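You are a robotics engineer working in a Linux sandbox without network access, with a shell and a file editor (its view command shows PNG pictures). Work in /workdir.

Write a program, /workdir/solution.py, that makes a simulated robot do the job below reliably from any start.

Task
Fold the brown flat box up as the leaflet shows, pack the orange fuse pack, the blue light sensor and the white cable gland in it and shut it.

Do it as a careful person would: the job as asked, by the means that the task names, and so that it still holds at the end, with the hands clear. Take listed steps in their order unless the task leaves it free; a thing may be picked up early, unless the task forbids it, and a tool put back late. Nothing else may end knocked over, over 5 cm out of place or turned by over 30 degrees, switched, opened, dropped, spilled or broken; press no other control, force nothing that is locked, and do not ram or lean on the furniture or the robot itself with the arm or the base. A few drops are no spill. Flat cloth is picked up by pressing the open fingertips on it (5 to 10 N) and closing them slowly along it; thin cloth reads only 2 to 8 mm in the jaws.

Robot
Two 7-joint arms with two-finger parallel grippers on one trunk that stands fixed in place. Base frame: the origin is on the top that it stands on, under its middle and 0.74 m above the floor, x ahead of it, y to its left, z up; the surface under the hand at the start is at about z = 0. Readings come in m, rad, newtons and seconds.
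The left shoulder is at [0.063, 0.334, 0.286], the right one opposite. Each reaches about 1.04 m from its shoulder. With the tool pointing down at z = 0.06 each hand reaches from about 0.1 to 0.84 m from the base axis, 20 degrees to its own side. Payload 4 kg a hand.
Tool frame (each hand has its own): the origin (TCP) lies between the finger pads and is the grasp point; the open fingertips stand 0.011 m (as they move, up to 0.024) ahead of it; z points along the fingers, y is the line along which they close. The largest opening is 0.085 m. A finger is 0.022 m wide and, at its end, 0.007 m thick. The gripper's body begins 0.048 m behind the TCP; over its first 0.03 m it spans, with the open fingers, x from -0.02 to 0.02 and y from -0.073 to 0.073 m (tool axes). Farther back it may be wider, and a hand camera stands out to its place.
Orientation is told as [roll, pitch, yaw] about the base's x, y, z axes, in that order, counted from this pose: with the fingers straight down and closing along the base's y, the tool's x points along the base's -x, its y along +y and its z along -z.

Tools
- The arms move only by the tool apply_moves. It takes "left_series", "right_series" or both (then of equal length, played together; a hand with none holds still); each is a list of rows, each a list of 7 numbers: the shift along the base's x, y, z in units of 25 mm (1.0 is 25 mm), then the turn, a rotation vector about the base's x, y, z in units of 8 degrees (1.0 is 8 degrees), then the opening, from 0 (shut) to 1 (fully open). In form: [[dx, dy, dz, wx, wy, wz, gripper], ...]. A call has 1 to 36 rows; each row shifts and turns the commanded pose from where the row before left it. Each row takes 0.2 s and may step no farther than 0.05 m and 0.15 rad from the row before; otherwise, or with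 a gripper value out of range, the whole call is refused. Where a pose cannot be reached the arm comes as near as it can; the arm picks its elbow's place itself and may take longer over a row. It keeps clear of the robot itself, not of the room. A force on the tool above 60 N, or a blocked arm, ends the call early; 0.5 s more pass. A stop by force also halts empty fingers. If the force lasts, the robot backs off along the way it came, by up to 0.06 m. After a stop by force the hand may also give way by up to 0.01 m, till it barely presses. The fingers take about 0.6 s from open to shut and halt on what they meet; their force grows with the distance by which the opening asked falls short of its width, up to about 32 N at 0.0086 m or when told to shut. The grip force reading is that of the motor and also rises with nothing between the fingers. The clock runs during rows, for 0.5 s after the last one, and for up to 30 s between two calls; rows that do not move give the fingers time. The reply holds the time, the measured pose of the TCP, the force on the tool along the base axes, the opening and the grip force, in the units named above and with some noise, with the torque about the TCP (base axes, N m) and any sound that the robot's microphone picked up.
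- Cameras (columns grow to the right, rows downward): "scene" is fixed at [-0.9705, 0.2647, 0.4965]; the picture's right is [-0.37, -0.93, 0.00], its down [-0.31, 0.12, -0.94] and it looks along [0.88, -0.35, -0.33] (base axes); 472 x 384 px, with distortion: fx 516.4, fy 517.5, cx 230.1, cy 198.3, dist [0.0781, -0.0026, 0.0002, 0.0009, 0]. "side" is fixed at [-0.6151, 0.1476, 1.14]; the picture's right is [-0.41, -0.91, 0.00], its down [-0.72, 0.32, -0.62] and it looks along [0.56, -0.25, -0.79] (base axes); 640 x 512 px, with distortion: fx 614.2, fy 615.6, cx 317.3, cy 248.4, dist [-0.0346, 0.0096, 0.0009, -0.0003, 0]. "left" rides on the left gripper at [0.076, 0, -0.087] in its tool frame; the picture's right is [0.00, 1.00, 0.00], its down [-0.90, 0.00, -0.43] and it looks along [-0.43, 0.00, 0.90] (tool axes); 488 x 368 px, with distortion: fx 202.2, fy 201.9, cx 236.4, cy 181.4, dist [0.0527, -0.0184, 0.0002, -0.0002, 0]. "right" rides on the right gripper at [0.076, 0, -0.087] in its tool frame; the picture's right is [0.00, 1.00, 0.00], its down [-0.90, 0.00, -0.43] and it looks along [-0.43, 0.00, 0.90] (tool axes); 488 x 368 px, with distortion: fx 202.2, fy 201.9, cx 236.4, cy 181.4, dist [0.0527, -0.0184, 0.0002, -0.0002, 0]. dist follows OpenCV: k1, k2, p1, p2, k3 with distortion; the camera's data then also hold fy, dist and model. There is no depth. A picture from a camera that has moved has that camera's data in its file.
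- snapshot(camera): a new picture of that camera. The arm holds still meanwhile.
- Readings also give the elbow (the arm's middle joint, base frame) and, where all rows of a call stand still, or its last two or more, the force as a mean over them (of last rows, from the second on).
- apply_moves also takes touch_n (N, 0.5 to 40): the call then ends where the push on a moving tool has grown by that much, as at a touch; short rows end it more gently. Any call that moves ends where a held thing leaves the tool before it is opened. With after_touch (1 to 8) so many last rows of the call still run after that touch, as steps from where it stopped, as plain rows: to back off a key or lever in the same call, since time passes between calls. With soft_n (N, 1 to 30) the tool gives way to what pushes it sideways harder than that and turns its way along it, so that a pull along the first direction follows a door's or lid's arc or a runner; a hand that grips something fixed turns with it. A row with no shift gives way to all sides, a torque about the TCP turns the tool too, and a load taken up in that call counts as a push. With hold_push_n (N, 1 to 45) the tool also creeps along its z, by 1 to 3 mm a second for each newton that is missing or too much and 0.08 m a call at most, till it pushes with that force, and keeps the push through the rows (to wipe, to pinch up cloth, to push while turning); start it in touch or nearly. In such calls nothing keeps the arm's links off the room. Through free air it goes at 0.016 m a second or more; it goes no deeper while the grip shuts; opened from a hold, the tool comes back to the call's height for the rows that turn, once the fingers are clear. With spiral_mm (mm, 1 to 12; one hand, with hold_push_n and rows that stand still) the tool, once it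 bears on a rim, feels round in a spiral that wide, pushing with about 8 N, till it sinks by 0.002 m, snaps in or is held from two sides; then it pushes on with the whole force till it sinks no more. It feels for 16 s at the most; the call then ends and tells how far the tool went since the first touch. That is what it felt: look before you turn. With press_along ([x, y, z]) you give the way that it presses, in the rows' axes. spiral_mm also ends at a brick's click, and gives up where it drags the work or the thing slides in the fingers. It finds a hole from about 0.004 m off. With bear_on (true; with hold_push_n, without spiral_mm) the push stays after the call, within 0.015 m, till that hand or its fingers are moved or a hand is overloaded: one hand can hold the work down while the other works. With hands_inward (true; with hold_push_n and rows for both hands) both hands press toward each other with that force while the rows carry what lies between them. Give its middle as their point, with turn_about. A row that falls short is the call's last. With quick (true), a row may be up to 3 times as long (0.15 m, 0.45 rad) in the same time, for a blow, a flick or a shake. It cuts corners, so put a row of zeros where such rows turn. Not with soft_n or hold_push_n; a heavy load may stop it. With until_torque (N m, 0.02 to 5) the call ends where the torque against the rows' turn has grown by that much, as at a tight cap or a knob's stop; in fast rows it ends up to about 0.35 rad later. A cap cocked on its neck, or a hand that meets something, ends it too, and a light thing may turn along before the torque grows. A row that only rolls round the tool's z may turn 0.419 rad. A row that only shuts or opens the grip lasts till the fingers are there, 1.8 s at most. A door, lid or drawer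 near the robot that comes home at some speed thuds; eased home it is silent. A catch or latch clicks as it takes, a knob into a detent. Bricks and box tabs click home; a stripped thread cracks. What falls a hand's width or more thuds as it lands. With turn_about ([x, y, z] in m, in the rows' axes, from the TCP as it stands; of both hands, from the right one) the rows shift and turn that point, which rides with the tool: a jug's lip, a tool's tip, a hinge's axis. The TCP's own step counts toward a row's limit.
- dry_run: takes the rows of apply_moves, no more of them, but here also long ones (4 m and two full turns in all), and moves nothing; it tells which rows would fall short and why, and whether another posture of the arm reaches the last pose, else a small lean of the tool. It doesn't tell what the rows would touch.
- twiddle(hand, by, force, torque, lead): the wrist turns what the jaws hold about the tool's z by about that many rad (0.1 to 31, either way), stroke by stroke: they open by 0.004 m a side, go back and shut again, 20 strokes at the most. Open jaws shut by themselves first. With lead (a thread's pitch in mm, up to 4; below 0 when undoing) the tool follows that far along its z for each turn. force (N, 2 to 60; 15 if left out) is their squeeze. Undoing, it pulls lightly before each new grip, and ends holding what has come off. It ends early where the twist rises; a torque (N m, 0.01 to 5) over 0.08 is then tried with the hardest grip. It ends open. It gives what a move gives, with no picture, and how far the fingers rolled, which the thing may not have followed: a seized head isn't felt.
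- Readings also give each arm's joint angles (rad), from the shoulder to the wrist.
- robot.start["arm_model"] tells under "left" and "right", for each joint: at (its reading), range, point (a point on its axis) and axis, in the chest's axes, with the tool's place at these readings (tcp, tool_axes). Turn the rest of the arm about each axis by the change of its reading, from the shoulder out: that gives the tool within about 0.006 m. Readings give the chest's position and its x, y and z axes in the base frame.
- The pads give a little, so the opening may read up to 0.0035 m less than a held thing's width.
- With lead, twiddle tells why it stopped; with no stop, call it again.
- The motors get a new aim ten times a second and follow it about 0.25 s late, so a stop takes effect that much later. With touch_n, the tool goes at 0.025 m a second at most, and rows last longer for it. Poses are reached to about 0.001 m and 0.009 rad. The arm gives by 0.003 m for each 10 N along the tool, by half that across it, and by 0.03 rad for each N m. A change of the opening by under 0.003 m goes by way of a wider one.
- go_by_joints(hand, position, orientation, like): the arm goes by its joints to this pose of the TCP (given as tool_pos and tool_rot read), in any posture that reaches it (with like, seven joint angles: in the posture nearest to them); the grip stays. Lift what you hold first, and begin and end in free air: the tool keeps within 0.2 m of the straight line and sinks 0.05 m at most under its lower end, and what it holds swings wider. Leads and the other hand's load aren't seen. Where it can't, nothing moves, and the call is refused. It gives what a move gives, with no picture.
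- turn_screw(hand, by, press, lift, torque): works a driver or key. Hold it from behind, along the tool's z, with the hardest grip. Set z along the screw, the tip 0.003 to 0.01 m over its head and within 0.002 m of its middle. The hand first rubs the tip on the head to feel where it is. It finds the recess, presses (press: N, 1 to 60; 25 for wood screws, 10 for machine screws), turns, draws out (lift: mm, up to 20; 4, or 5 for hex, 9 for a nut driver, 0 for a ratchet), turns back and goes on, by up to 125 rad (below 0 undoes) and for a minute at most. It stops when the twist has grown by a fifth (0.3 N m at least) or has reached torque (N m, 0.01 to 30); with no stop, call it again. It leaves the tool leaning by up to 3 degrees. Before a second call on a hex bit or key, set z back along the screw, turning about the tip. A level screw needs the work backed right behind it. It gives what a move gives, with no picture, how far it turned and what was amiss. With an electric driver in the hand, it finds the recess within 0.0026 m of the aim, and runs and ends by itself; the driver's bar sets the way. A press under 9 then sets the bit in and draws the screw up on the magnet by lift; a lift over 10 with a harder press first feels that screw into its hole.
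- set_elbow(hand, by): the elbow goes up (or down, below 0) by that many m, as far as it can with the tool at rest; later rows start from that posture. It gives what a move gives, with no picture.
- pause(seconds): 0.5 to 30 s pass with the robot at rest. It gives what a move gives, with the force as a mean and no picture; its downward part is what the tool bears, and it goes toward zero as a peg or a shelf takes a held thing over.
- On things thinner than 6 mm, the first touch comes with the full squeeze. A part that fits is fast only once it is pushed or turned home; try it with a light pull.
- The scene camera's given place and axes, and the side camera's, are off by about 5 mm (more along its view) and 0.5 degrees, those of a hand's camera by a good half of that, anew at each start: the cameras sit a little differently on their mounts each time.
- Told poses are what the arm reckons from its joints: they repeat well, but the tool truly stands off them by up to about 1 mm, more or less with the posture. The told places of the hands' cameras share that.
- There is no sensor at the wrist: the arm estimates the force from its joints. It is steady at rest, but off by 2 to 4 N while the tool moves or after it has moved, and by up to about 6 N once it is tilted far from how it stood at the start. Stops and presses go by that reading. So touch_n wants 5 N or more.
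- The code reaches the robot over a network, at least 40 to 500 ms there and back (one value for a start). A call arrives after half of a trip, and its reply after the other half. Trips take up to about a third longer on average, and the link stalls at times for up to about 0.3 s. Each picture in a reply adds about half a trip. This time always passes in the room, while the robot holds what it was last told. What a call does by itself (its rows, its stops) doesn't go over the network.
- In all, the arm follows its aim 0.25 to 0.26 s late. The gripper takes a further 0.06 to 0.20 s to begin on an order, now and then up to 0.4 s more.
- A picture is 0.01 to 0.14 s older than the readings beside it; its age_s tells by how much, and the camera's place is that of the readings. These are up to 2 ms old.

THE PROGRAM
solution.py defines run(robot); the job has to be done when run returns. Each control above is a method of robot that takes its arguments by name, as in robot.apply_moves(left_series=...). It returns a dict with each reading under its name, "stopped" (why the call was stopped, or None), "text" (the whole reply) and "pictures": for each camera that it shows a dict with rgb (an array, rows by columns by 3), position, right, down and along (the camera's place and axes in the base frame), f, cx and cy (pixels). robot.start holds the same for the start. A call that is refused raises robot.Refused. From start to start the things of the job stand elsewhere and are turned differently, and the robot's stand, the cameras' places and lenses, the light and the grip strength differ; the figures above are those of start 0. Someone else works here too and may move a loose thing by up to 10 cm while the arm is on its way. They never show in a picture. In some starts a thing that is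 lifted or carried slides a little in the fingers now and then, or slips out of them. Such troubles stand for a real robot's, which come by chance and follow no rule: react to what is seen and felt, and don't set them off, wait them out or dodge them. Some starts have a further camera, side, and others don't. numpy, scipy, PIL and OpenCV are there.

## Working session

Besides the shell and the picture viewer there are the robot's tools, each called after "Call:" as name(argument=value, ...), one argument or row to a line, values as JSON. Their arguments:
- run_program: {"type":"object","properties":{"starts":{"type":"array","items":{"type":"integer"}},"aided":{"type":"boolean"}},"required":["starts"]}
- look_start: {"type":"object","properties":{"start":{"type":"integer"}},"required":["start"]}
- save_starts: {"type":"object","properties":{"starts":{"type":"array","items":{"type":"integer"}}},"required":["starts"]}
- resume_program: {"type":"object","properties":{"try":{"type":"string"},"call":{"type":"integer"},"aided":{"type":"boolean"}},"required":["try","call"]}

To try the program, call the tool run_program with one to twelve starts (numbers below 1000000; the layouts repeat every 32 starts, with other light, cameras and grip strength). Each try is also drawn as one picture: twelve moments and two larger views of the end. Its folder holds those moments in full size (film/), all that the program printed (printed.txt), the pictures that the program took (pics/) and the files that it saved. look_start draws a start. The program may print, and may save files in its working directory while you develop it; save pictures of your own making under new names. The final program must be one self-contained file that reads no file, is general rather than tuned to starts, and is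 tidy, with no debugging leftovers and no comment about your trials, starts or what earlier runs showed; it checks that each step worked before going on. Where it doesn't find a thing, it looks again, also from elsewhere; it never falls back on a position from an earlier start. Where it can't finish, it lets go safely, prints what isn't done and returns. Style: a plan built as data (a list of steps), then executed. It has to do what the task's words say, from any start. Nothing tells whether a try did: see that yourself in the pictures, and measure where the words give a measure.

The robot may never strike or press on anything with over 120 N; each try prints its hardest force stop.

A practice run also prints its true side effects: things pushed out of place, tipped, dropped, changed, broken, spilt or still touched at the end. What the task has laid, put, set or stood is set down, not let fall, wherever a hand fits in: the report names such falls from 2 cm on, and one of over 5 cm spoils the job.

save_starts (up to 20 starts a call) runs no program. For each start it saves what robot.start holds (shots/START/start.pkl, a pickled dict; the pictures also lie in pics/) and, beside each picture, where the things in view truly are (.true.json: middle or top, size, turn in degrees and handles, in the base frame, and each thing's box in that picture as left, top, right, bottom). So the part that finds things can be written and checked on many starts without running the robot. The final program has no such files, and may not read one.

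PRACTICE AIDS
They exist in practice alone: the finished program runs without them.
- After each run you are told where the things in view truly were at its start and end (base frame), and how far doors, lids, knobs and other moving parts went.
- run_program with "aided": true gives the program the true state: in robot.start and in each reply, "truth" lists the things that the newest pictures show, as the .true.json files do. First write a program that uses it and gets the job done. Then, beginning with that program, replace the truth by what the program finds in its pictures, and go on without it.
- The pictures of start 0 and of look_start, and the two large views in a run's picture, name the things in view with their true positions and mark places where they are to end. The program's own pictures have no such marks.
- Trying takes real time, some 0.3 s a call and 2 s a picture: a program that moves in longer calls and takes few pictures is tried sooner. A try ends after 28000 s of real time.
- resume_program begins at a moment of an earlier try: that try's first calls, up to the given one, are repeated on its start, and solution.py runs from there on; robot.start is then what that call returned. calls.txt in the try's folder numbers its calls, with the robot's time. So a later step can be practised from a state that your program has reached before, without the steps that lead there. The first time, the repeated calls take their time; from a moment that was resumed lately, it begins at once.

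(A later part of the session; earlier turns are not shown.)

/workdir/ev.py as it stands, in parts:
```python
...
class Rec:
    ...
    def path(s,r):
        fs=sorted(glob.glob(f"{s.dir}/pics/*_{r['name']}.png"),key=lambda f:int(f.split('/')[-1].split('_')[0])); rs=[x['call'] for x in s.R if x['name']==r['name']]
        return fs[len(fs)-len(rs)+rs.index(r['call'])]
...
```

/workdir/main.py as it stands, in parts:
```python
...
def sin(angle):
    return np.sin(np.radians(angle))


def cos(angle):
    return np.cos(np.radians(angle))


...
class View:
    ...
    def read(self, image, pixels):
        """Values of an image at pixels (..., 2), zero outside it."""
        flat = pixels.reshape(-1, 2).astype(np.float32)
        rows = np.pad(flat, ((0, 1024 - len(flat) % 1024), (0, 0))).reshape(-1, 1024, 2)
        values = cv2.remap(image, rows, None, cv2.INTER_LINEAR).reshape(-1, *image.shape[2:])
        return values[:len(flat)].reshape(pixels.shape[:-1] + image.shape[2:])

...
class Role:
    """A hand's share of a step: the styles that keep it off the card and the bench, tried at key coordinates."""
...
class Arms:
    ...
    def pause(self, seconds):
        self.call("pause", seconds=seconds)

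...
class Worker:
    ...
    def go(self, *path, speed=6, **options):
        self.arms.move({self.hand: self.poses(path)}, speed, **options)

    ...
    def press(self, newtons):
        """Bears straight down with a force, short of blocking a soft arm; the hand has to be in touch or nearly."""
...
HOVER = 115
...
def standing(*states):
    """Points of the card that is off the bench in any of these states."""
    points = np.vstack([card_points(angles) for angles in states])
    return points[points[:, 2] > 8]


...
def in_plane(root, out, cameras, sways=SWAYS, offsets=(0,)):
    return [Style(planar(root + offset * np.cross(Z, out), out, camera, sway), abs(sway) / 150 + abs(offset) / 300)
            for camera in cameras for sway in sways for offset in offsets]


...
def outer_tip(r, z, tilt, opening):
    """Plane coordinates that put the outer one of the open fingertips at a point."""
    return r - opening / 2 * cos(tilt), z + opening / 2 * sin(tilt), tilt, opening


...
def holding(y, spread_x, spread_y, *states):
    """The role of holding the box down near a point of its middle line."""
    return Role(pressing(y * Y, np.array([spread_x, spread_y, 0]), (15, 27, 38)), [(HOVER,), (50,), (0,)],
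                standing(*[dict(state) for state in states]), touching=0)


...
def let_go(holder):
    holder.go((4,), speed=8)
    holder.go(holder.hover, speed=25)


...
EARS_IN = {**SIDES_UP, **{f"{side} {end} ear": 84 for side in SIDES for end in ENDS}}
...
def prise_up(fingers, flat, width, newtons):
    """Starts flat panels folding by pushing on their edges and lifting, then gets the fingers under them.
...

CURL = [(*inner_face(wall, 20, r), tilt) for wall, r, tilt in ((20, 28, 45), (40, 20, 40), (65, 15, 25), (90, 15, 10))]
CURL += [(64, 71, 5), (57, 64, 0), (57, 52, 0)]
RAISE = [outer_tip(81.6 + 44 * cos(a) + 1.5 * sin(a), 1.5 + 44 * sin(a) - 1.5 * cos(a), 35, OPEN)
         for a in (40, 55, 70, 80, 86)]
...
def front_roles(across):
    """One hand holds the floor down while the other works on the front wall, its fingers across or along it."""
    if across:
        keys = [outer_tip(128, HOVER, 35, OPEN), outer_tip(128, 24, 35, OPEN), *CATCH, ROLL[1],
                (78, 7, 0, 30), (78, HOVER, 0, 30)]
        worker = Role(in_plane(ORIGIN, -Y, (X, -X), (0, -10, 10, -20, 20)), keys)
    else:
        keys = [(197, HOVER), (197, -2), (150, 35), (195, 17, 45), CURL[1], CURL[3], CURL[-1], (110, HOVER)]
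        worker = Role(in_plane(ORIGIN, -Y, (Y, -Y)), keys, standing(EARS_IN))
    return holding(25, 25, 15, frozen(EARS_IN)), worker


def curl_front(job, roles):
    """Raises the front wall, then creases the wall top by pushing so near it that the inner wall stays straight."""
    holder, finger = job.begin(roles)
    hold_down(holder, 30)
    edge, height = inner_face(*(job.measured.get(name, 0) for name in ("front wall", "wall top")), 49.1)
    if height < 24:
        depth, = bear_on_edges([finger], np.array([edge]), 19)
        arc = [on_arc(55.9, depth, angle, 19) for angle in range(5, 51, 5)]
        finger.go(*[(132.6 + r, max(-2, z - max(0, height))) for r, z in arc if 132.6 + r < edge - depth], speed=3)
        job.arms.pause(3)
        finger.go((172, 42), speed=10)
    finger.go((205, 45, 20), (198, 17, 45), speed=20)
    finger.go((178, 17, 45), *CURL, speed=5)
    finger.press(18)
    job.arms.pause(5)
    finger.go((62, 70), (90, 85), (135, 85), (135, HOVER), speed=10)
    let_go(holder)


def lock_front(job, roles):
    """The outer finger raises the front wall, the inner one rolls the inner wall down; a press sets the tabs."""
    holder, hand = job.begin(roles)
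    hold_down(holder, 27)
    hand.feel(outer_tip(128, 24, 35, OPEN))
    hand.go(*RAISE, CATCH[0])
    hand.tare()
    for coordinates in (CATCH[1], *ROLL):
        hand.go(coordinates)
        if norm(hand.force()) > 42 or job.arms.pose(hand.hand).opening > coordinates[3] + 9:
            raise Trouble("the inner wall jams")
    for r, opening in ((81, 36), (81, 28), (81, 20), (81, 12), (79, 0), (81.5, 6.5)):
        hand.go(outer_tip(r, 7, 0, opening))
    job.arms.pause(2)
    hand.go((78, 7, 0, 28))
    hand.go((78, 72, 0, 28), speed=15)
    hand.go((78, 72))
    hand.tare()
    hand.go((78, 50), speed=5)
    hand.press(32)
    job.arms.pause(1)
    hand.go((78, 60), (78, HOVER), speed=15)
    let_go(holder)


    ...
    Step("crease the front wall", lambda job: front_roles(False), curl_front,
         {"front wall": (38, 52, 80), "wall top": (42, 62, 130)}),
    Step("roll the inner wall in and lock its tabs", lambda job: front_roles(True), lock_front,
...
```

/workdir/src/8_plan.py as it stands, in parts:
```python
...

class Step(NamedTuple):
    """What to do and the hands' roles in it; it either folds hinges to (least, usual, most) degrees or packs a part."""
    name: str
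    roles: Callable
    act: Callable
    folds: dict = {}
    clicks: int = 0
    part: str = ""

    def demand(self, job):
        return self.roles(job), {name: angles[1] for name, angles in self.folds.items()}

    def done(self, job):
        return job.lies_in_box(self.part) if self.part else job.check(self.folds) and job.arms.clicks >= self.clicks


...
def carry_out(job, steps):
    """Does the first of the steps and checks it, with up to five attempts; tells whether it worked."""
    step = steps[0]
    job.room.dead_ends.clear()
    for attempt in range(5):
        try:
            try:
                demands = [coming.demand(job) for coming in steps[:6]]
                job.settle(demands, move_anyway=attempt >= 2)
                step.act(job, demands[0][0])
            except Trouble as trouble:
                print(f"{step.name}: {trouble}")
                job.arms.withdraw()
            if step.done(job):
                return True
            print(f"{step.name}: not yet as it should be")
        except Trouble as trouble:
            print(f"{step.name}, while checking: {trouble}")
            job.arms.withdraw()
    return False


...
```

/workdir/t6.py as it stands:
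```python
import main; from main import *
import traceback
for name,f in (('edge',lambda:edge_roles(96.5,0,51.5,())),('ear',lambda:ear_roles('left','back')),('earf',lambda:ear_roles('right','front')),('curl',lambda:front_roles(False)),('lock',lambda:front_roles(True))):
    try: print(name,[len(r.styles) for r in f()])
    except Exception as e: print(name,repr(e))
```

```bash
cd /workdir; R=$(ls runs | tail -1); (./seg $R 5 160 200; ./seg $R 6 70 200) | grep "wt=\|iw=\|click\|hinges\|bring\|>>"
```

```text
 bring ease 0.68 box [485 -73 77] [('l', 0, 0.09, 'z', [-0.26, 0.0, -0.97], 'x', [1.0, 0.0, -0.3]), ('r', 9, 0.23, 'z', [0.42, 0.0, -0.91], 'x', [0.0, -1.0, 0.0])]
 bring ease 0.43 box [484 -72 79] [('r', 48, 0.63, 'z', [0.12, 0.49, -0.87], 'x', [-0.2, -0.8, -0.5])]
 bring ease 0.65 box [484 -72 79] [('l', 0, 0.06, 'z', [-0.26, 0.0, -0.97], 'x', [1.0, 0.0, -0.3]), ('r', 9, 0.25, 'z', [0.42, 0.0, -0.91], 'x', [0.0, -1.0, 0.0])]
 #164 t360 (lF[ 4 6 32]) r[ 4.5 -178.2 43.8] w0 F[-2 -9 8] wt=15 iw=40
 #165 t364 pause (lF[ 4 6 32]) (rF[-2 -9 8]) iw=42
 #166 t365 (lF[ 4 6 32]) r[ 9.3 -188.3 45.3] w0 F[1 1 1] wt=2 iw=19
 #168 t375 (lF[ 5 6 32]) r[ 9.6 -80.7 74.4] w0 F[4 0 3] fw=69 wt=17 iw=65
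 #169 t377 (lF[ 4 5 32]) r[ 9.4 -73.8 57.8] w0 F[ 3 -1 8] fw=71 iw=95
 #170 t378 (lF[ 4 5 32]) r[ 9.3 -76.2 56.3] w0 F[ 2 -1 12] fw=69 iw=99
 #175 t390 (lF[ 3 5 31]) r[ 9.8 -150.7 117.7] w0 F[ 1 2 -0] fw=36 wt=6 iw=58
 hinges {'fw': (34, 35.6), 'wt': (63, 6.2)} lead 6920
 hinges {'fw': (32, 35.6), 'wt': (63, 6.2)} lead 6261
 bring ease 1.00 box [483 -75 78] [('r', 4, 0.02, 'z', [0.0, 0.0, -1.0], 'x', [1.0, 0.0, 0.0])]
 hinges {'fw': (32, 35.6), 'wt': (65, 6.2)} lead 8782
 hinges {'fw': (34, 35.6), 'wt': (63, 6.2)} lead 9051
>> crease the front wall: not yet as it should be
 bring ease 0.67 box [484 -75 78] [('l', 0, 0.06, 'z', [-0.26, 0.0, -0.97], 'x', [1.0, 0.0, -0.3]), ('r', 9, 0.23, 'z', [0.42, 0.0, -0.91], 'x', [0.0, -1.0, 0.0])]
 #196 t428 (lF[ 3 1 28]) r[ 1.4 -74.1 72.7] w0 F[ 2 -1 -1] fw=67 wt=10 iw=81
 #197 t430 (lF[ 3 1 29]) r[ 1.5 -67.2 56.3] w0 F[2 0 5] wt=14 iw=102
 #198 t431 (lF[ 3 1 28]) r[ 1.5 -67.3 54.5] w0 F[-2 0 15] iw=104 rs=88
 #201 t438 pause (lF[ 3 1 28]) (rF[-0 1 16]) iw=106 ls=90
 #202 t442 (lF[ 3 1 28]) r[ 2.1 -143.8 117.9] w0 F[ 2 0 -1] fw=36 wt=6 iw=62 rs=87
 hinges {'fw': (34, 35.9), 'wt': (68, 6.2)} lead 5137
 hinges {'fw': (32, 35.9), 'wt': (68, 6.2)} lead 5307
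 bring ease 1.00 box [483 -76 78] [('r', 4, 0.02, 'z', [0.0, 0.0, -1.0], 'x', [1.0, 0.0, 0.0])]
 hinges {'fw': (34, 35.9), 'wt': (68, 6.2)} lead 6862
 hinges {'fw': (34, 35.9), 'wt': (68, 6.2)} lead 6581
>> crease the front wall: not yet as it should be
 bring ease 0.92 box [484 -75 78] [('l', 15, 0.03, 'z', [-0.05, 0.0, -1.0], 'x', [0.0, -1.0, 0.0])]
 bring ease 1.00 box [443 10 38] [('l', 28, 0.19, 'z', [-0.0, -0.45, -0.89], 'x', [0.0, 0.9, -0.5]), ('r', 6, 0.1, 'z', [-0.21, 0.0, -0.98], 'x', [0.0, -1.0, 0.0])]
 #236 t518 (lF[ 2 3 31]) r[ 1.7 -72.4 71.4] w0 F[-0 0 0] fw=63 wt=10 iw=87
 #237 t520 (lF[ 2 3 31]) r[ 1.3 -64.9 55.7] w0 F[-1 2 7] fw=57 wt=12 iw=106 rs=89
 #238 t521 (lF[ 2 3 31]) r[ 1.4 -64.3 53.9] w0 F[-1 2 12] iw=108 ls=90 lfe=88
 #242 t533 (lF[ 2 3 32]) r[ 1.3 -143.5 116.5] w0 F[-2 1 -0] fw=36 wt=6 iw=64 ls=88 lfe=86 rs=87 rfe=88
 hinges {'fw': (32, 35.7), 'wt': (68, 6.3)} lead 1849
 hinges {'fw': (32, 35.7), 'wt': (68, 6.3)} lead 1862
 bring ease 1.00 box [439 9 38] [('r', 94, 0.01, 'z', [0.0, 0.0, -1.0], 'x', [0.5, -0.9, 0.0])]
 hinges {'fw': (32, 35.7), 'wt': (70, 6.3)} lead 3063
 hinges {'fw': (29, 35.7), 'wt': (74, 6.3)} lead 2756
>> crease the front wall: not yet as it should be
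 bring ease 0.94 box [440 9 38] [('r', 15, 0.01, 'z', [-0.05, 0.0, -1.0], 'x', [0.0, -1.0, 0.0])]
 bring ease 1.00 box [482 -31 28] [('l', 28, 0.16, 'z', [-0.0, -0.45, -0.89], 'x', [0.0, 0.9, -0.5]), ('r', 6, 0.09, 'z', [-0.21, 0.0, -0.98], 'x', [0.0, -1.0, 0.0])]
```

```bash
cd /workdir && python - <<'E'
p='src/7_steps.py'; s=open(p).read()
a=s.index("CURL = ["); b=s.index("RAISE = [")
s=s[:a]+'''LIFT = [(101 * cos(a) - 51, 101 * sin(a) - 6.5) for a in (12, 20, 30, 45, 60, 75, 90, 104)]
CURL = [(r - 132.6, z) for r, z in ((112, 88), (112, 70), (76, 71), (64, 64), (61, 54), (61, 46))]
FLATTEN = [(r - 132.6, z) for r, z in ((58, 64), (41, 64), (41, 46))]
'''+s[b:]
a=s.index("        keys = [(197, HOVER)"); b=s.index("    return holding(25, 25, 15")
s=s[:a]+'''        keys = [(64, HOVER), (64, -2), LIFT[3], LIFT[-1], FLATTEN[-1], (0, HOVER)]
        worker = Role(in_plane(-132.6 * Y, -Y, (Y, -Y)), keys, standing(EARS_IN))
'''+s[b:]
a=s.index("    edge, height = inner_face"); b=s.index("def lock_front")
s=s[:a]+'''    prise_up([finger], [not {"front wall", "wall top"} & set(job.angles)], 55.9, 19)
    finger.go(*LIFT, speed=5)
    job.arms.pause(2)
    finger.go(*CURL, speed=4)
    job.arms.pause(2)
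    finger.go(*FLATTEN, speed=5)
    finger.press(16)
    job.arms.pause(5)
    finger.go(FLATTEN[1], (-50, 100), (0, HOVER), speed=10)
    let_go(holder)


'''+s[b:]
s=s.replace("""    job.arms.pause(2)
    hand.go((78, 7, 0, 28))
""","""    hand.go(outer_tip(81.5, -4, 0, 6.5), speed=3)
    job.arms.pause(1)
    hand.go((78, 7, 0, 28))
""").replace('''"wall top": (42, 62, 130)''','''"wall top": (42, 62, 130)''')
open(p,'w').write(s)
E
./build; python t6.py; grep -n "def curl_front" -A42 main.py
```

```text
edge [10, 10]
ear [100, 10]
earf [100, 10]
curl [112, 10]
lock [112, 10]
1899:def curl_front(job, roles):
1900-    """Raises the front wall, then creases the wall top by pushing so near it that the inner wall stays straight."""
1901-    holder, finger = job.begin(roles)
1902-    hold_down(holder, 30)
1903-    prise_up([finger], [not {"front wall", "wall top"} & set(job.angles)], 55.9, 19)
1904-    finger.go(*LIFT, speed=5)
1905-    job.arms.pause(2)
1906-    finger.go(*CURL, speed=4)
1907-    job.arms.pause(2)
1908-    finger.go(*FLATTEN, speed=5)
1909-    finger.press(16)
1910-    job.arms.pause(5)
1911-    finger.go(FLATTEN[1], (-50, 100), (0, HOVER), speed=10)
1912-    let_go(holder)
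1913-
1914-
1915-def lock_front(job, roles):
1916-    """The outer finger raises the front wall, the inner one rolls the inner wall down; a press sets the tabs."""
1917-    holder, hand = job.begin(roles)
1918-    hold_down(holder, 27)
1919-    hand.feel(outer_tip(128, 24, 35, OPEN))
1920-    hand.go(*RAISE, CATCH[0])
1921-    hand.tare()
1922-    for coordinates in (CATCH[1], *ROLL):
1923-        hand.go(coordinates)
1924-        if norm(hand.force()) > 42 or job.arms.pose(hand.hand).opening > coordinates[3] + 9:
1925-            raise Trouble("the inner wall jams")
1926-    for r, opening in ((81, 36), (81, 28), (81, 20), (81, 12), (79, 0), (81.5, 6.5)):
1927-        hand.go(outer_tip(r, 7, 0, opening))
1928-    hand.go(outer_tip(81.5, -4, 0, 6.5), speed=3)
1929-    job.arms.pause(1)
1930-    hand.go((78, 7, 0, 28))
1931-    hand.go((78, 72, 0, 28), speed=15)
1932-    hand.go((78, 72))
1933-    hand.tare()
1934-    hand.go((78, 50), speed=5)
1935-    hand.press(32)
1936-    job.arms.pause(1)
1937-    hand.go((78, 60), (78, HOVER), speed=15)
1938-    let_go(holder)
1939-
1940-
1941-@cache
```

```bash
cd /workdir && python - <<'E'
p='src/8_plan.py'; s=open(p).read()
s=s.replace("with up to five attempts;","in several attempts if need be;").replace("for attempt in range(5):","for attempt in range(ATTEMPTS):")
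s=s.replace("class Step(NamedTuple):","ATTEMPTS = 5\n\n\nclass Step(NamedTuple):")
open(p,'w').write(s)
E
./build; cat > solution.py <<'E'
import sys; sys.path.insert(0,'/workdir')
from devjob import go, main
main.ATTEMPTS=1
def run(robot): go(robot,resume={1:('051_start1/',166),4:('051_start4/',126),22:('051_start22/',168),2:('051_start2/',153)},steps=7)
E
```

```text
(no output)
```

Call:
resume_program(
  try="051_start4",
  call=126,
  aided=true,
)

```text
start 4: the program ran to its end; ended at 447 s after 79 calls; force stops 0; side effects: none; picture: runs/056_start4/film.png
truly, at the start (base frame, m): brown flat box middle [0.288, -0.399, 0.002], turned 79.0 degrees; orange fuse pack middle [0.414, -0.663, 0.009], turned 160.0 degrees; brown flat box inside top [0.287, -0.399, 0.003], turned 79.0 degrees; blue light sensor middle [0.535, -0.418, 0.009], turned 75.0 degrees; white cable gland middle [0.476, -0.554, 0.01], turned 7.0 degrees; leaflet middle [0.49, -0.08, 0.133], turned -62.0 degrees; brown flat box left front ear middle [0.37, -0.54, 0.002], turned to -0.0 degrees (shut 90.0, open 0.0); brown flat box wall top middle [0.422, -0.426, 0.002], turned to -0.0 degrees (shut 90.0, open 0.0); brown flat box front wall middle [0.394, -0.42, 0.002], turned to -0.0 degrees (shut 90.0, open 0.0); brown flat box inner wall middle [0.45, -0.432, 0.002], turned to -0.0 degrees (shut 90.0, open 0.0); brown flat box left side middle [0.264, -0.519, 0.002], turned to 0.0 degrees (shut 90.0, open 0.0); brown flat box right front ear middle [0.418, -0.301, 0.002], turned to -0.0 degrees (shut 90.0, open 0.0); brown flat box right side middle [0.312, -0.279, 0.002], turned to 0.0 degrees (shut 90.0, open 0.0); brown flat box left back ear middle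 [0.16, -0.498, 0.002], turned to 0.0 degrees (shut 90.0, open 0.0); brown flat box back wall middle [0.183, -0.378, 0.002], turned to -0.0 degrees (shut 90.0, open 0.0); brown flat box right back ear middle [0.208, -0.258, 0.002], turned to 0.0 degrees (shut 90.0, open 0.0)
truly, at the end (base frame, m): brown flat box middle [0.289, -0.395, 0.002], turned 78.0 degrees; orange fuse pack middle [0.414, -0.663, 0.009], turned 160.0 degrees; brown flat box inside top [0.288, -0.395, 0.003], turned 78.0 degrees; blue light sensor middle [0.551, -0.468, 0.009], turned 74.0 degrees; white cable gland middle [0.476, -0.554, 0.01], turned 7.0 degrees; brown flat box wall top middle [0.366, -0.412, 0.053], turned to 90.8 degrees (shut 90.0, open 0.0); brown flat box inner wall middle [0.362, -0.411, 0.027], turned to 88.4 degrees (shut 90.0, open 0.0); brown flat box front wall middle [0.369, -0.413, 0.027], turned to 89.4 degrees (shut 90.0, open 0.0); brown flat box left front ear middle [0.352, -0.478, 0.027], turned to 89.6 degrees (shut 90.0, open 0.0); brown flat box right back ear middle [0.226, -0.312, 0.027], turned to 88.9 degrees (shut 90.0, open 0.0); brown flat box right side middle [0.309, -0.301, 0.027], turned to 89.5 degrees (shut 90.0, open 0.0); brown flat box right front ear middle [0.38, -0.346, 0.027], turned to 89.6 degrees (shut 90.0, open 0.0); brown flat box left side middle [0.269, -0.49, 0.027], turned to 89.9 degrees (shut 90.0, open 0.0); brown flat box left back ear middle [0.198, -0.446, 0.027], turned to 88.4 degrees (shut 90.0, open 0.0); brown flat box back wall middle [0.184, -0.373, 0.002], turned to 0.0 degrees (shut 90.0, open 0.0); brown flat box lid middle [0.085, -0.352, 0.002], turned to -0.0 degrees (shut 90.0, open 0.0)
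truly, parts that move: brown flat box left front ear turns from 90 (shut) to 0 (open) degrees: -0 at the start, -0 to 92.2 on the way, 89.6 at the end; brown flat box wall top turns from 90 (shut) to 0 (open) degrees: -0 at the start, -0 to 98.2 on the way, 90.8 at the end; brown flat box front wall turns from 90 (shut) to 0 (open) degrees: -0 at the start, -0.1 to 90.5 on the way, 89.4 at the end; brown flat box inner wall turns from 90 (shut) to 0 (open) degrees: -0 at the start, -0 to 108.8 on the way, 88.4 at the end; brown flat box left side turns from 90 (shut) to 0 (open) degrees: 0 at the start, 0 to 90.3 on the way, 89.9 at the end; brown flat box right front ear turns from 90 (shut) to 0 (open) degrees: -0 at the start, -0 to 94.3 on the way, 89.6 at the end; brown flat box right side turns from 90 (shut) to 0 (open) degrees: 0 at the start, 0 to 90.3 on the way, 89.5 at the end; brown flat box left back ear turns from 90 (shut) to 0 (open) degrees: 0 at the start, 0 to 88.5 on the way, 88.4 at the end
```

```bash
cd /workdir; R=$(ls runs | tail -1); (./seg $R 5 160 200; ./seg $R 6 70 200) | grep "wt=\|iw=\|fw=\|click\|hinges\|bring\|>>"
```

```text
 bring ease 0.98 box [485 -73 77] [('l', 12, 0.19, 'z', [-0.39, -0.23, -0.89], 'x', [0.8, 0.4, -0.5]), ('r', 9, 0.19, 'z', [0.42, 0.0, -0.91], 'x', [0.0, -1.0, 0.0])]
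 #145 t325 (lF[ 4 5 32]) r[ 2.6 -185.6 37.6] w0 F[ 1 -11 4] wt=26 iw=16
 #147 t330 (lF[ 3 5 32]) r[ 6.7 -210.3 33.1] w0 F[ 1 1 -0] wt=10 iw=3
 #149 t340 (lF[ 3 5 32]) r[ 5.8 -85.4 97.5] w0 F[ 2 0 -0] fw=81 wt=20 iw=10 lfe=89
 #150 t341 (lF[ 3 5 32]) r[ 5.7 -70.3 95.2] w0 F[ 0 -3 -2] fw=90 rfe=90
 #152 t352 (lF[ 3 4 32]) r[ 4.8 -73.6 61.6] w0 F[1 1 8] wt=60 iw=13 lfe=90 rfe=92
 #153 t353 (lF[ 3 4 32]) r[ 4.6 -74.1 55.5] w0 F[ 0 2 14] fw=88 wt=83 iw=10 rs=88 rfe=90
 #154 t356 pause (lF[ 3 4 32]) (rF[ 0 2 14]) wt=86
 #155 t359 (lF[ 2 4 32]) r[ 4.5 -53.7 52.9] w0 F[1 1 7] wt=90
 #156 t360 (lF[ 3 4 32]) r[ 4.4 -54.5 48.9] w0 F[ 2 2 13] wt=98 iw=16 ls=90 rs=90
 #157 t361 (lF[ 2 4 32]) r[ 4.3 -54.6 48 ] w0 F[ 1 2 16] iw=19
 #158 t367 pause (lF[ 2 3 32]) (rF[ 1 1 15]) iw=22
 #159 t370 (lF[ 3 3 32]) r[ 4.9 -145.6 119 ] w0 F[ 1 1 -0] fw=51 wt=57 iw=9 ls=88 lfe=86 rs=87 rfe=88
 hinges {'fw': (50, 50.6), 'wt': (68, 57.1)} lead 2196
 hinges {'fw': (50, 50.6), 'wt': (68, 57.1)} lead 2196
 bring ease 1.00 box [483 -73 78] [('l', 4, 0.12, 'z', [-0.45, 0.0, -0.89], 'x', [0.9, 0.0, -0.5]), ('r', 9, 0.17, 'z', [0.34, 0.54, -0.77], 'x', [-0.9, 0.2, -0.3])]
 #178 t408 (lF[ 2 2 26]) r[ 1.3 -56.6 80.1] w85 F[ 0 -4 -2] fw=86 wt=56 lfe=89
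 #180 t411 (lF[ 3 4 25]) r[ 3.6 -62.3 58 ] w52 F[ 2 -3 1] fw=88 wt=66 rfe=90
 #181 t413 (lF[ 2 2 25]) r[ 3.7 -61.5 49.7] w49 F[ 1 -3 1] wt=79 iw=13 rfe=93
 #182 t414 (lF[ 2 2 25]) r[ 4.6 -61.2 41.7] w45 F[1 0 3] fw=90 wt=90 iw=15 lfe=92 rs=89
 #183 t415 (lF[ 2 2 25]) r[ 3.8 -61.6 32.2] w44 F[2 2 4] wt=97 iw=21 ls=90 lfe=90
 #184 t417 r[ 3.8 -65.5 26.3] w38 F[1 2 4] !! stopped in row 2 (right hand): the held thing left the tool; the commanded pose is now the measured one iw=35 rfe=91
 #185 t419 l[25.2 24.4 7.1] w0 F[ 5 2 27] r[ 3.8 -64.8 23.9] w36 F[1 1 3] iw=37
 #186 t420 (lF[ 5 2 27]) r[ 4.3 -63.7 10.1] w38 F[ 0 4 -0] iw=47 rfe=90
 #187 t422 (lF[ 5 3 28]) r[ 4.5 -67.9 9.2] w30 F[0 1 0] fw=89 iw=59
 #188 t423 (lF[ 5 2 28]) r[ 4.5 -70.4 9.4] w25 F[1 3 0] wt=92 iw=69
 #189 t425 (lF[ 3 1 26]) r[ 3.1 -74.2 10 ] w18 F[ 3 1 -1] wt=76 iw=93
 #190 t426 (lF[ 3 1 27]) r[ 4.2 -78.3 10.4] w9 F[1 5 2] wt=71 iw=109
 #192 t430 (lF[ 3 1 27]) r[ 3.9 -78.5 6.2] w10 F[ 2 3 20] !! heard: click, click wt=82 iw=99
 #198 t439 (lF[ 3 1 26]) r[ 4.4 -78 56.8] w0 F[ 3 3 27] wt=88 iw=91
 #199 t440 (lF[ 3 1 25]) r[ 4.4 -78 56.6] w0 F[ 2 4 30] wt=90 iw=89
 hinges {'fw': (88, 89.4), 'wt': (83, 90.8), 'iw': (81, 88.4)} lead 658
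 hinges {'fw': (88, 89.4), 'wt': (83, 90.8), 'iw': (81, 88.4)} lead 658
```

```bash
cd /workdir && cat solution.py && cat devjob.py && wc -l src/*.py main.py
```

```text
import sys; sys.path.insert(0,'/workdir')
from devjob import go, main
main.ATTEMPTS=1
def run(robot): go(robot,resume={1:('051_start1/',166),4:('051_start4/',126),22:('051_start22/',168),2:('051_start2/',153)},steps=7)
import sys,os,time,pickle,glob,builtins,traceback,shutil
import main; from main import *
np.set_printoptions(precision=1,suppress=True,linewidth=250)
ST=np.array([[1,-1],[1,1]])/2**.5
def st(p): return np.r_[ST@p[:2],wrap(p[2])].round()
def pl(t): return np.array([1000*t['centre'][0],1000*t['centre'][1],t['yaw']])
def df(a,b): e=a-b; e[2]=wrap(e[2]); return e
ALIAS={'lid flap':'flap','left lid wing':'left wing','right lid wing':'right wing','':'box'}
SHORT={n:''.join(w[0] for w in n.split()) if ' ' in n else n for n in PANELS}
LOG=None
def log(*a):
    global LOG
    if LOG is None: LOG=open('log.txt','w')
    builtins.print(*a,file=LOG,flush=True)
class Tap:
    """passes calls on, logs them, keeps the truth"""
    def __init__(s,r):
        s.r=r; s.start=r.start; s.Refused=r.Refused; s.n=0; s.T={}; s.fresh=set(); s.job=None; s.was={}; s.note(r.start); s.clock=0
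    def note(s,o):
        t=o.get('truth') or []
        if isinstance(t,dict): t=t.get('things',t)
        s.fresh=set()
        for x in t:
            n=x['name'].replace('brown flat box','').strip(); n=ALIAS.get(n,n); s.T[n]=x; s.fresh.add(n)
    def angles(s): return {n:s.T[n]['now'] for n in PANELS if n in s.T and 'now' in s.T[n]}
    def __getattr__(s,name):
        def f(**k):
            s.n+=1
            try: o=getattr(s.r,name)(**k)
            except s.Refused as e: log(f'   #{s.n} {name} REFUSED',e,{a:np.round(b,3).tolist() if a in('like','position','orientation') else '' for a,b in k.items()},{h:q.round(3).tolist() for h,q in s.job.arms.joints().items()}); raise
            s.note(o); j=s.job; s.clock=o.get('clock',s.clock)
            line=f'   #{s.n} t{s.clock:.0f} {name[:5]} '+k.get('camera','')
            box=pl(s.T['box']) if 'box' in s.T else j.place if j.place is not None else ORIGIN
            if name!='snapshot':
                j.arms.readings=o
                for h in HANDS:
                    F=spin(-box[2])@j.arms.force(h)
                    if h+'_series' in k or k.get('hand')==h: line+=f" {h[0]}{to_local(box,tip_of(j.arms.pose(h)))} w{j.arms.pose(h).opening:.0f} F{F.round()}"
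                    elif norm(F)>8: line+=f' ({h[0]}F{F.round()})'
                odd=[l for l in o['text'].split('\n') if not l.startswith(('left_','right_','chest','clock','stops so far')) and 'joints allow' not in l]
                if odd: line+=' !! '+' | '.join(odd)[:230]
            now=s.angles()
            if 'box' in s.T: now.update(X=box[0],Y=box[1],yaw=box[2],tilt=s.T['box']['tilt'])
            for n,a in now.items():
                if abs(a-s.was.get(n,0))>1.5: line+=f' {SHORT.get(n,n)}={a:.0f}'; s.was[n]=a
            log(line); return o
        return f
ROOMS=pickle.load(open('/workdir/rooms.pkl','rb'))
MH=main.measure_hinges
class DevJob(Job):
    cheat=()
    def view(s,name,picture=None):
        n=0 if picture else s.robot.n+1
        picture=picture or s.robot.snapshot(camera=name)['pictures'][name]
        r=s.arms.readings
        s.record.append(dict(call=n,name=name,picture={k:v for k,v in picture.items() if k!='rgb'},readings={k:v for k,v in r.items() if k not in('pictures','truth','text')},
            carrying=s.arms.carrying,truth=dict(s.robot.T),fresh=s.robot.fresh,angles=dict(s.angles),place=s.place,step=s.step,why=sys._getframe(1).f_code.co_name+'<'+sys._getframe(2).f_code.co_name+'<'+sys._getframe(3).f_code.co_name+'<'+sys._getframe(4).f_code.co_name))
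        pickle.dump(s.record,open('views.pkl','wb'))
        return super().view(name,picture)
    def note_furniture(s,views):
        super().note_furniture(views); R=ROOMS[s.layout]
        log('  leaflet err',None if s.room.leaflet is None else df(s.room.leaflet,R['leaflet']),'bench err',None if s.room.bench is None else df(s.room.bench,R['bench']))
    def note_parts(s,views,names,within=np.inf):
        was=dict(s.parts); seen=super().note_parts(views,names,within); T=s.robot.T
        for n in seen:
            if s.parts[n] is was.get(n): continue
            if n in T: e=df(s.parts[n],pl(T[n])); e[2]=wrap(2*e[2])/2; log('  part',n,'err',e,'doubt',round(seen[n],1))
            else: log('  part',n,s.parts[n],'moved',None if n not in was else round(norm((was[n]-s.parts[n])[:2])),'doubt',round(seen[n],1))
        return seen
    def survey(s):
        super().survey()
        log('  survey err',df(s.place,ROOMS[s.layout]['box']),'mounts',{n:c.mount for n,c in s.cameras.items()})
    def believe(s,fit):
        was=s.place; ok=super().believe(fit)
        log(f'  fit {ok} n{fit.found} sh{fit.share:.2f} d{fit.doubt:.1f} moved',df(fit.place,was),*(['err',df(fit.place,pl(s.robot.T['box']))] if 'box' in s.robot.T else []))
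        return ok
    def check(s,folds):
        def spy(*a):
            m,lead=MH(*a); t=s.robot.angles(); log('  hinges',{SHORT[n]:(round(float(m[n])),t.get(n)) for n in m},'lead',round(lead)); return m,lead
        main.measure_hinges=spy
        ok=super().check(folds); log('  check',ok)
        return ok
    def bring(s,c,*a):
        log(f'  bring ease {c.ease:.2f} box {st(s.place)}',[(t.hand[0],t.role.styles.index(t.style),round(float(t.cost),2),'z',(t.role.axes[t.role.styles.index(t.style),0,:,2]).round(2).tolist(),'x',(t.role.axes[t.role.styles.index(t.style),0,:,0]).round(1).tolist()) for t in c.trials])
        ok=super().bring(c,*a)
        if not ok: log('  BRING FAILED')
        return ok
def go(robot,cheat=('box','parts','room'),resume=None,steps=None):
    shutil.copy('/workdir/main.py','main_copy.py'); os.makedirs('st',exist_ok=True); t0=time.time()
    def say(*a): log('>>',*a); builtins.print(*a)
    main.print=say
    tap=Tap(robot); layout=int(os.getcwd().split('start')[-1].split('_')[0])%32
    if resume:
        if isinstance(resume,dict): resume=resume[int(os.getcwd().split('start')[-1].split('_')[0])]
        S=pickle.load(open(f'/workdir/runs/{resume[0]}/st/{resume[1]}.pkl','rb'))
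        job=DevJob.__new__(DevJob); job.__dict__.update(S['job']); job.robot=tap; tap.n=resume[1]; tap.T={**S['T'],**tap.T}
        job.arms=Arms.__new__(Arms); job.arms.clicks=0; job.arms.__dict__.update(S['arms']); job.room.__dict__.setdefault('dead_ends',[]); job.__dict__.setdefault('measured',{}); job.arms.robot=tap; k=S['k']
    else: job=DevJob(tap); k=0
    tap.job=job; job.cheat=cheat if tap.T else (); job.layout=layout; job.record=[]; job.step='survey'
    try:
        if not resume: job.survey()
        while k<(len(PLAN) if steps is None else steps):
            pickle.dump(dict(job={a:b for a,b in job.__dict__.items() if a not in('robot','arms','record')},arms={a:b for a,b in job.arms.__dict__.items() if a!='robot'},T=tap.T,k=k),open(f'st/{tap.n}.pkl','wb'))
            job.step=PLAN[k].name; log(f'== {k} {job.step} call {tap.n} t{tap.clock:.0f} wall {time.time()-t0:.0f}')
            if not carry_out(job,PLAN[k:]): say('GAVE UP at',job.step); break
            k+=1
    except Trouble as t: say('TROUBLE',t)
    except Exception: say('CRASH',traceback.format_exc())
    log(f'== end {k} call {tap.n} t{tap.clock:.0f} wall {time.time()-t0:.0f}')
   235 src/1_geometry.py
   133 src/2_arms.py
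   400 src/3_vision.py
   247 src/4_planner.py
   169 src/5_robot.py
   382 src/6_job.py
   474 src/7_steps.py
    76 src/8_plan.py
  2116 main.py
  4232 total
```

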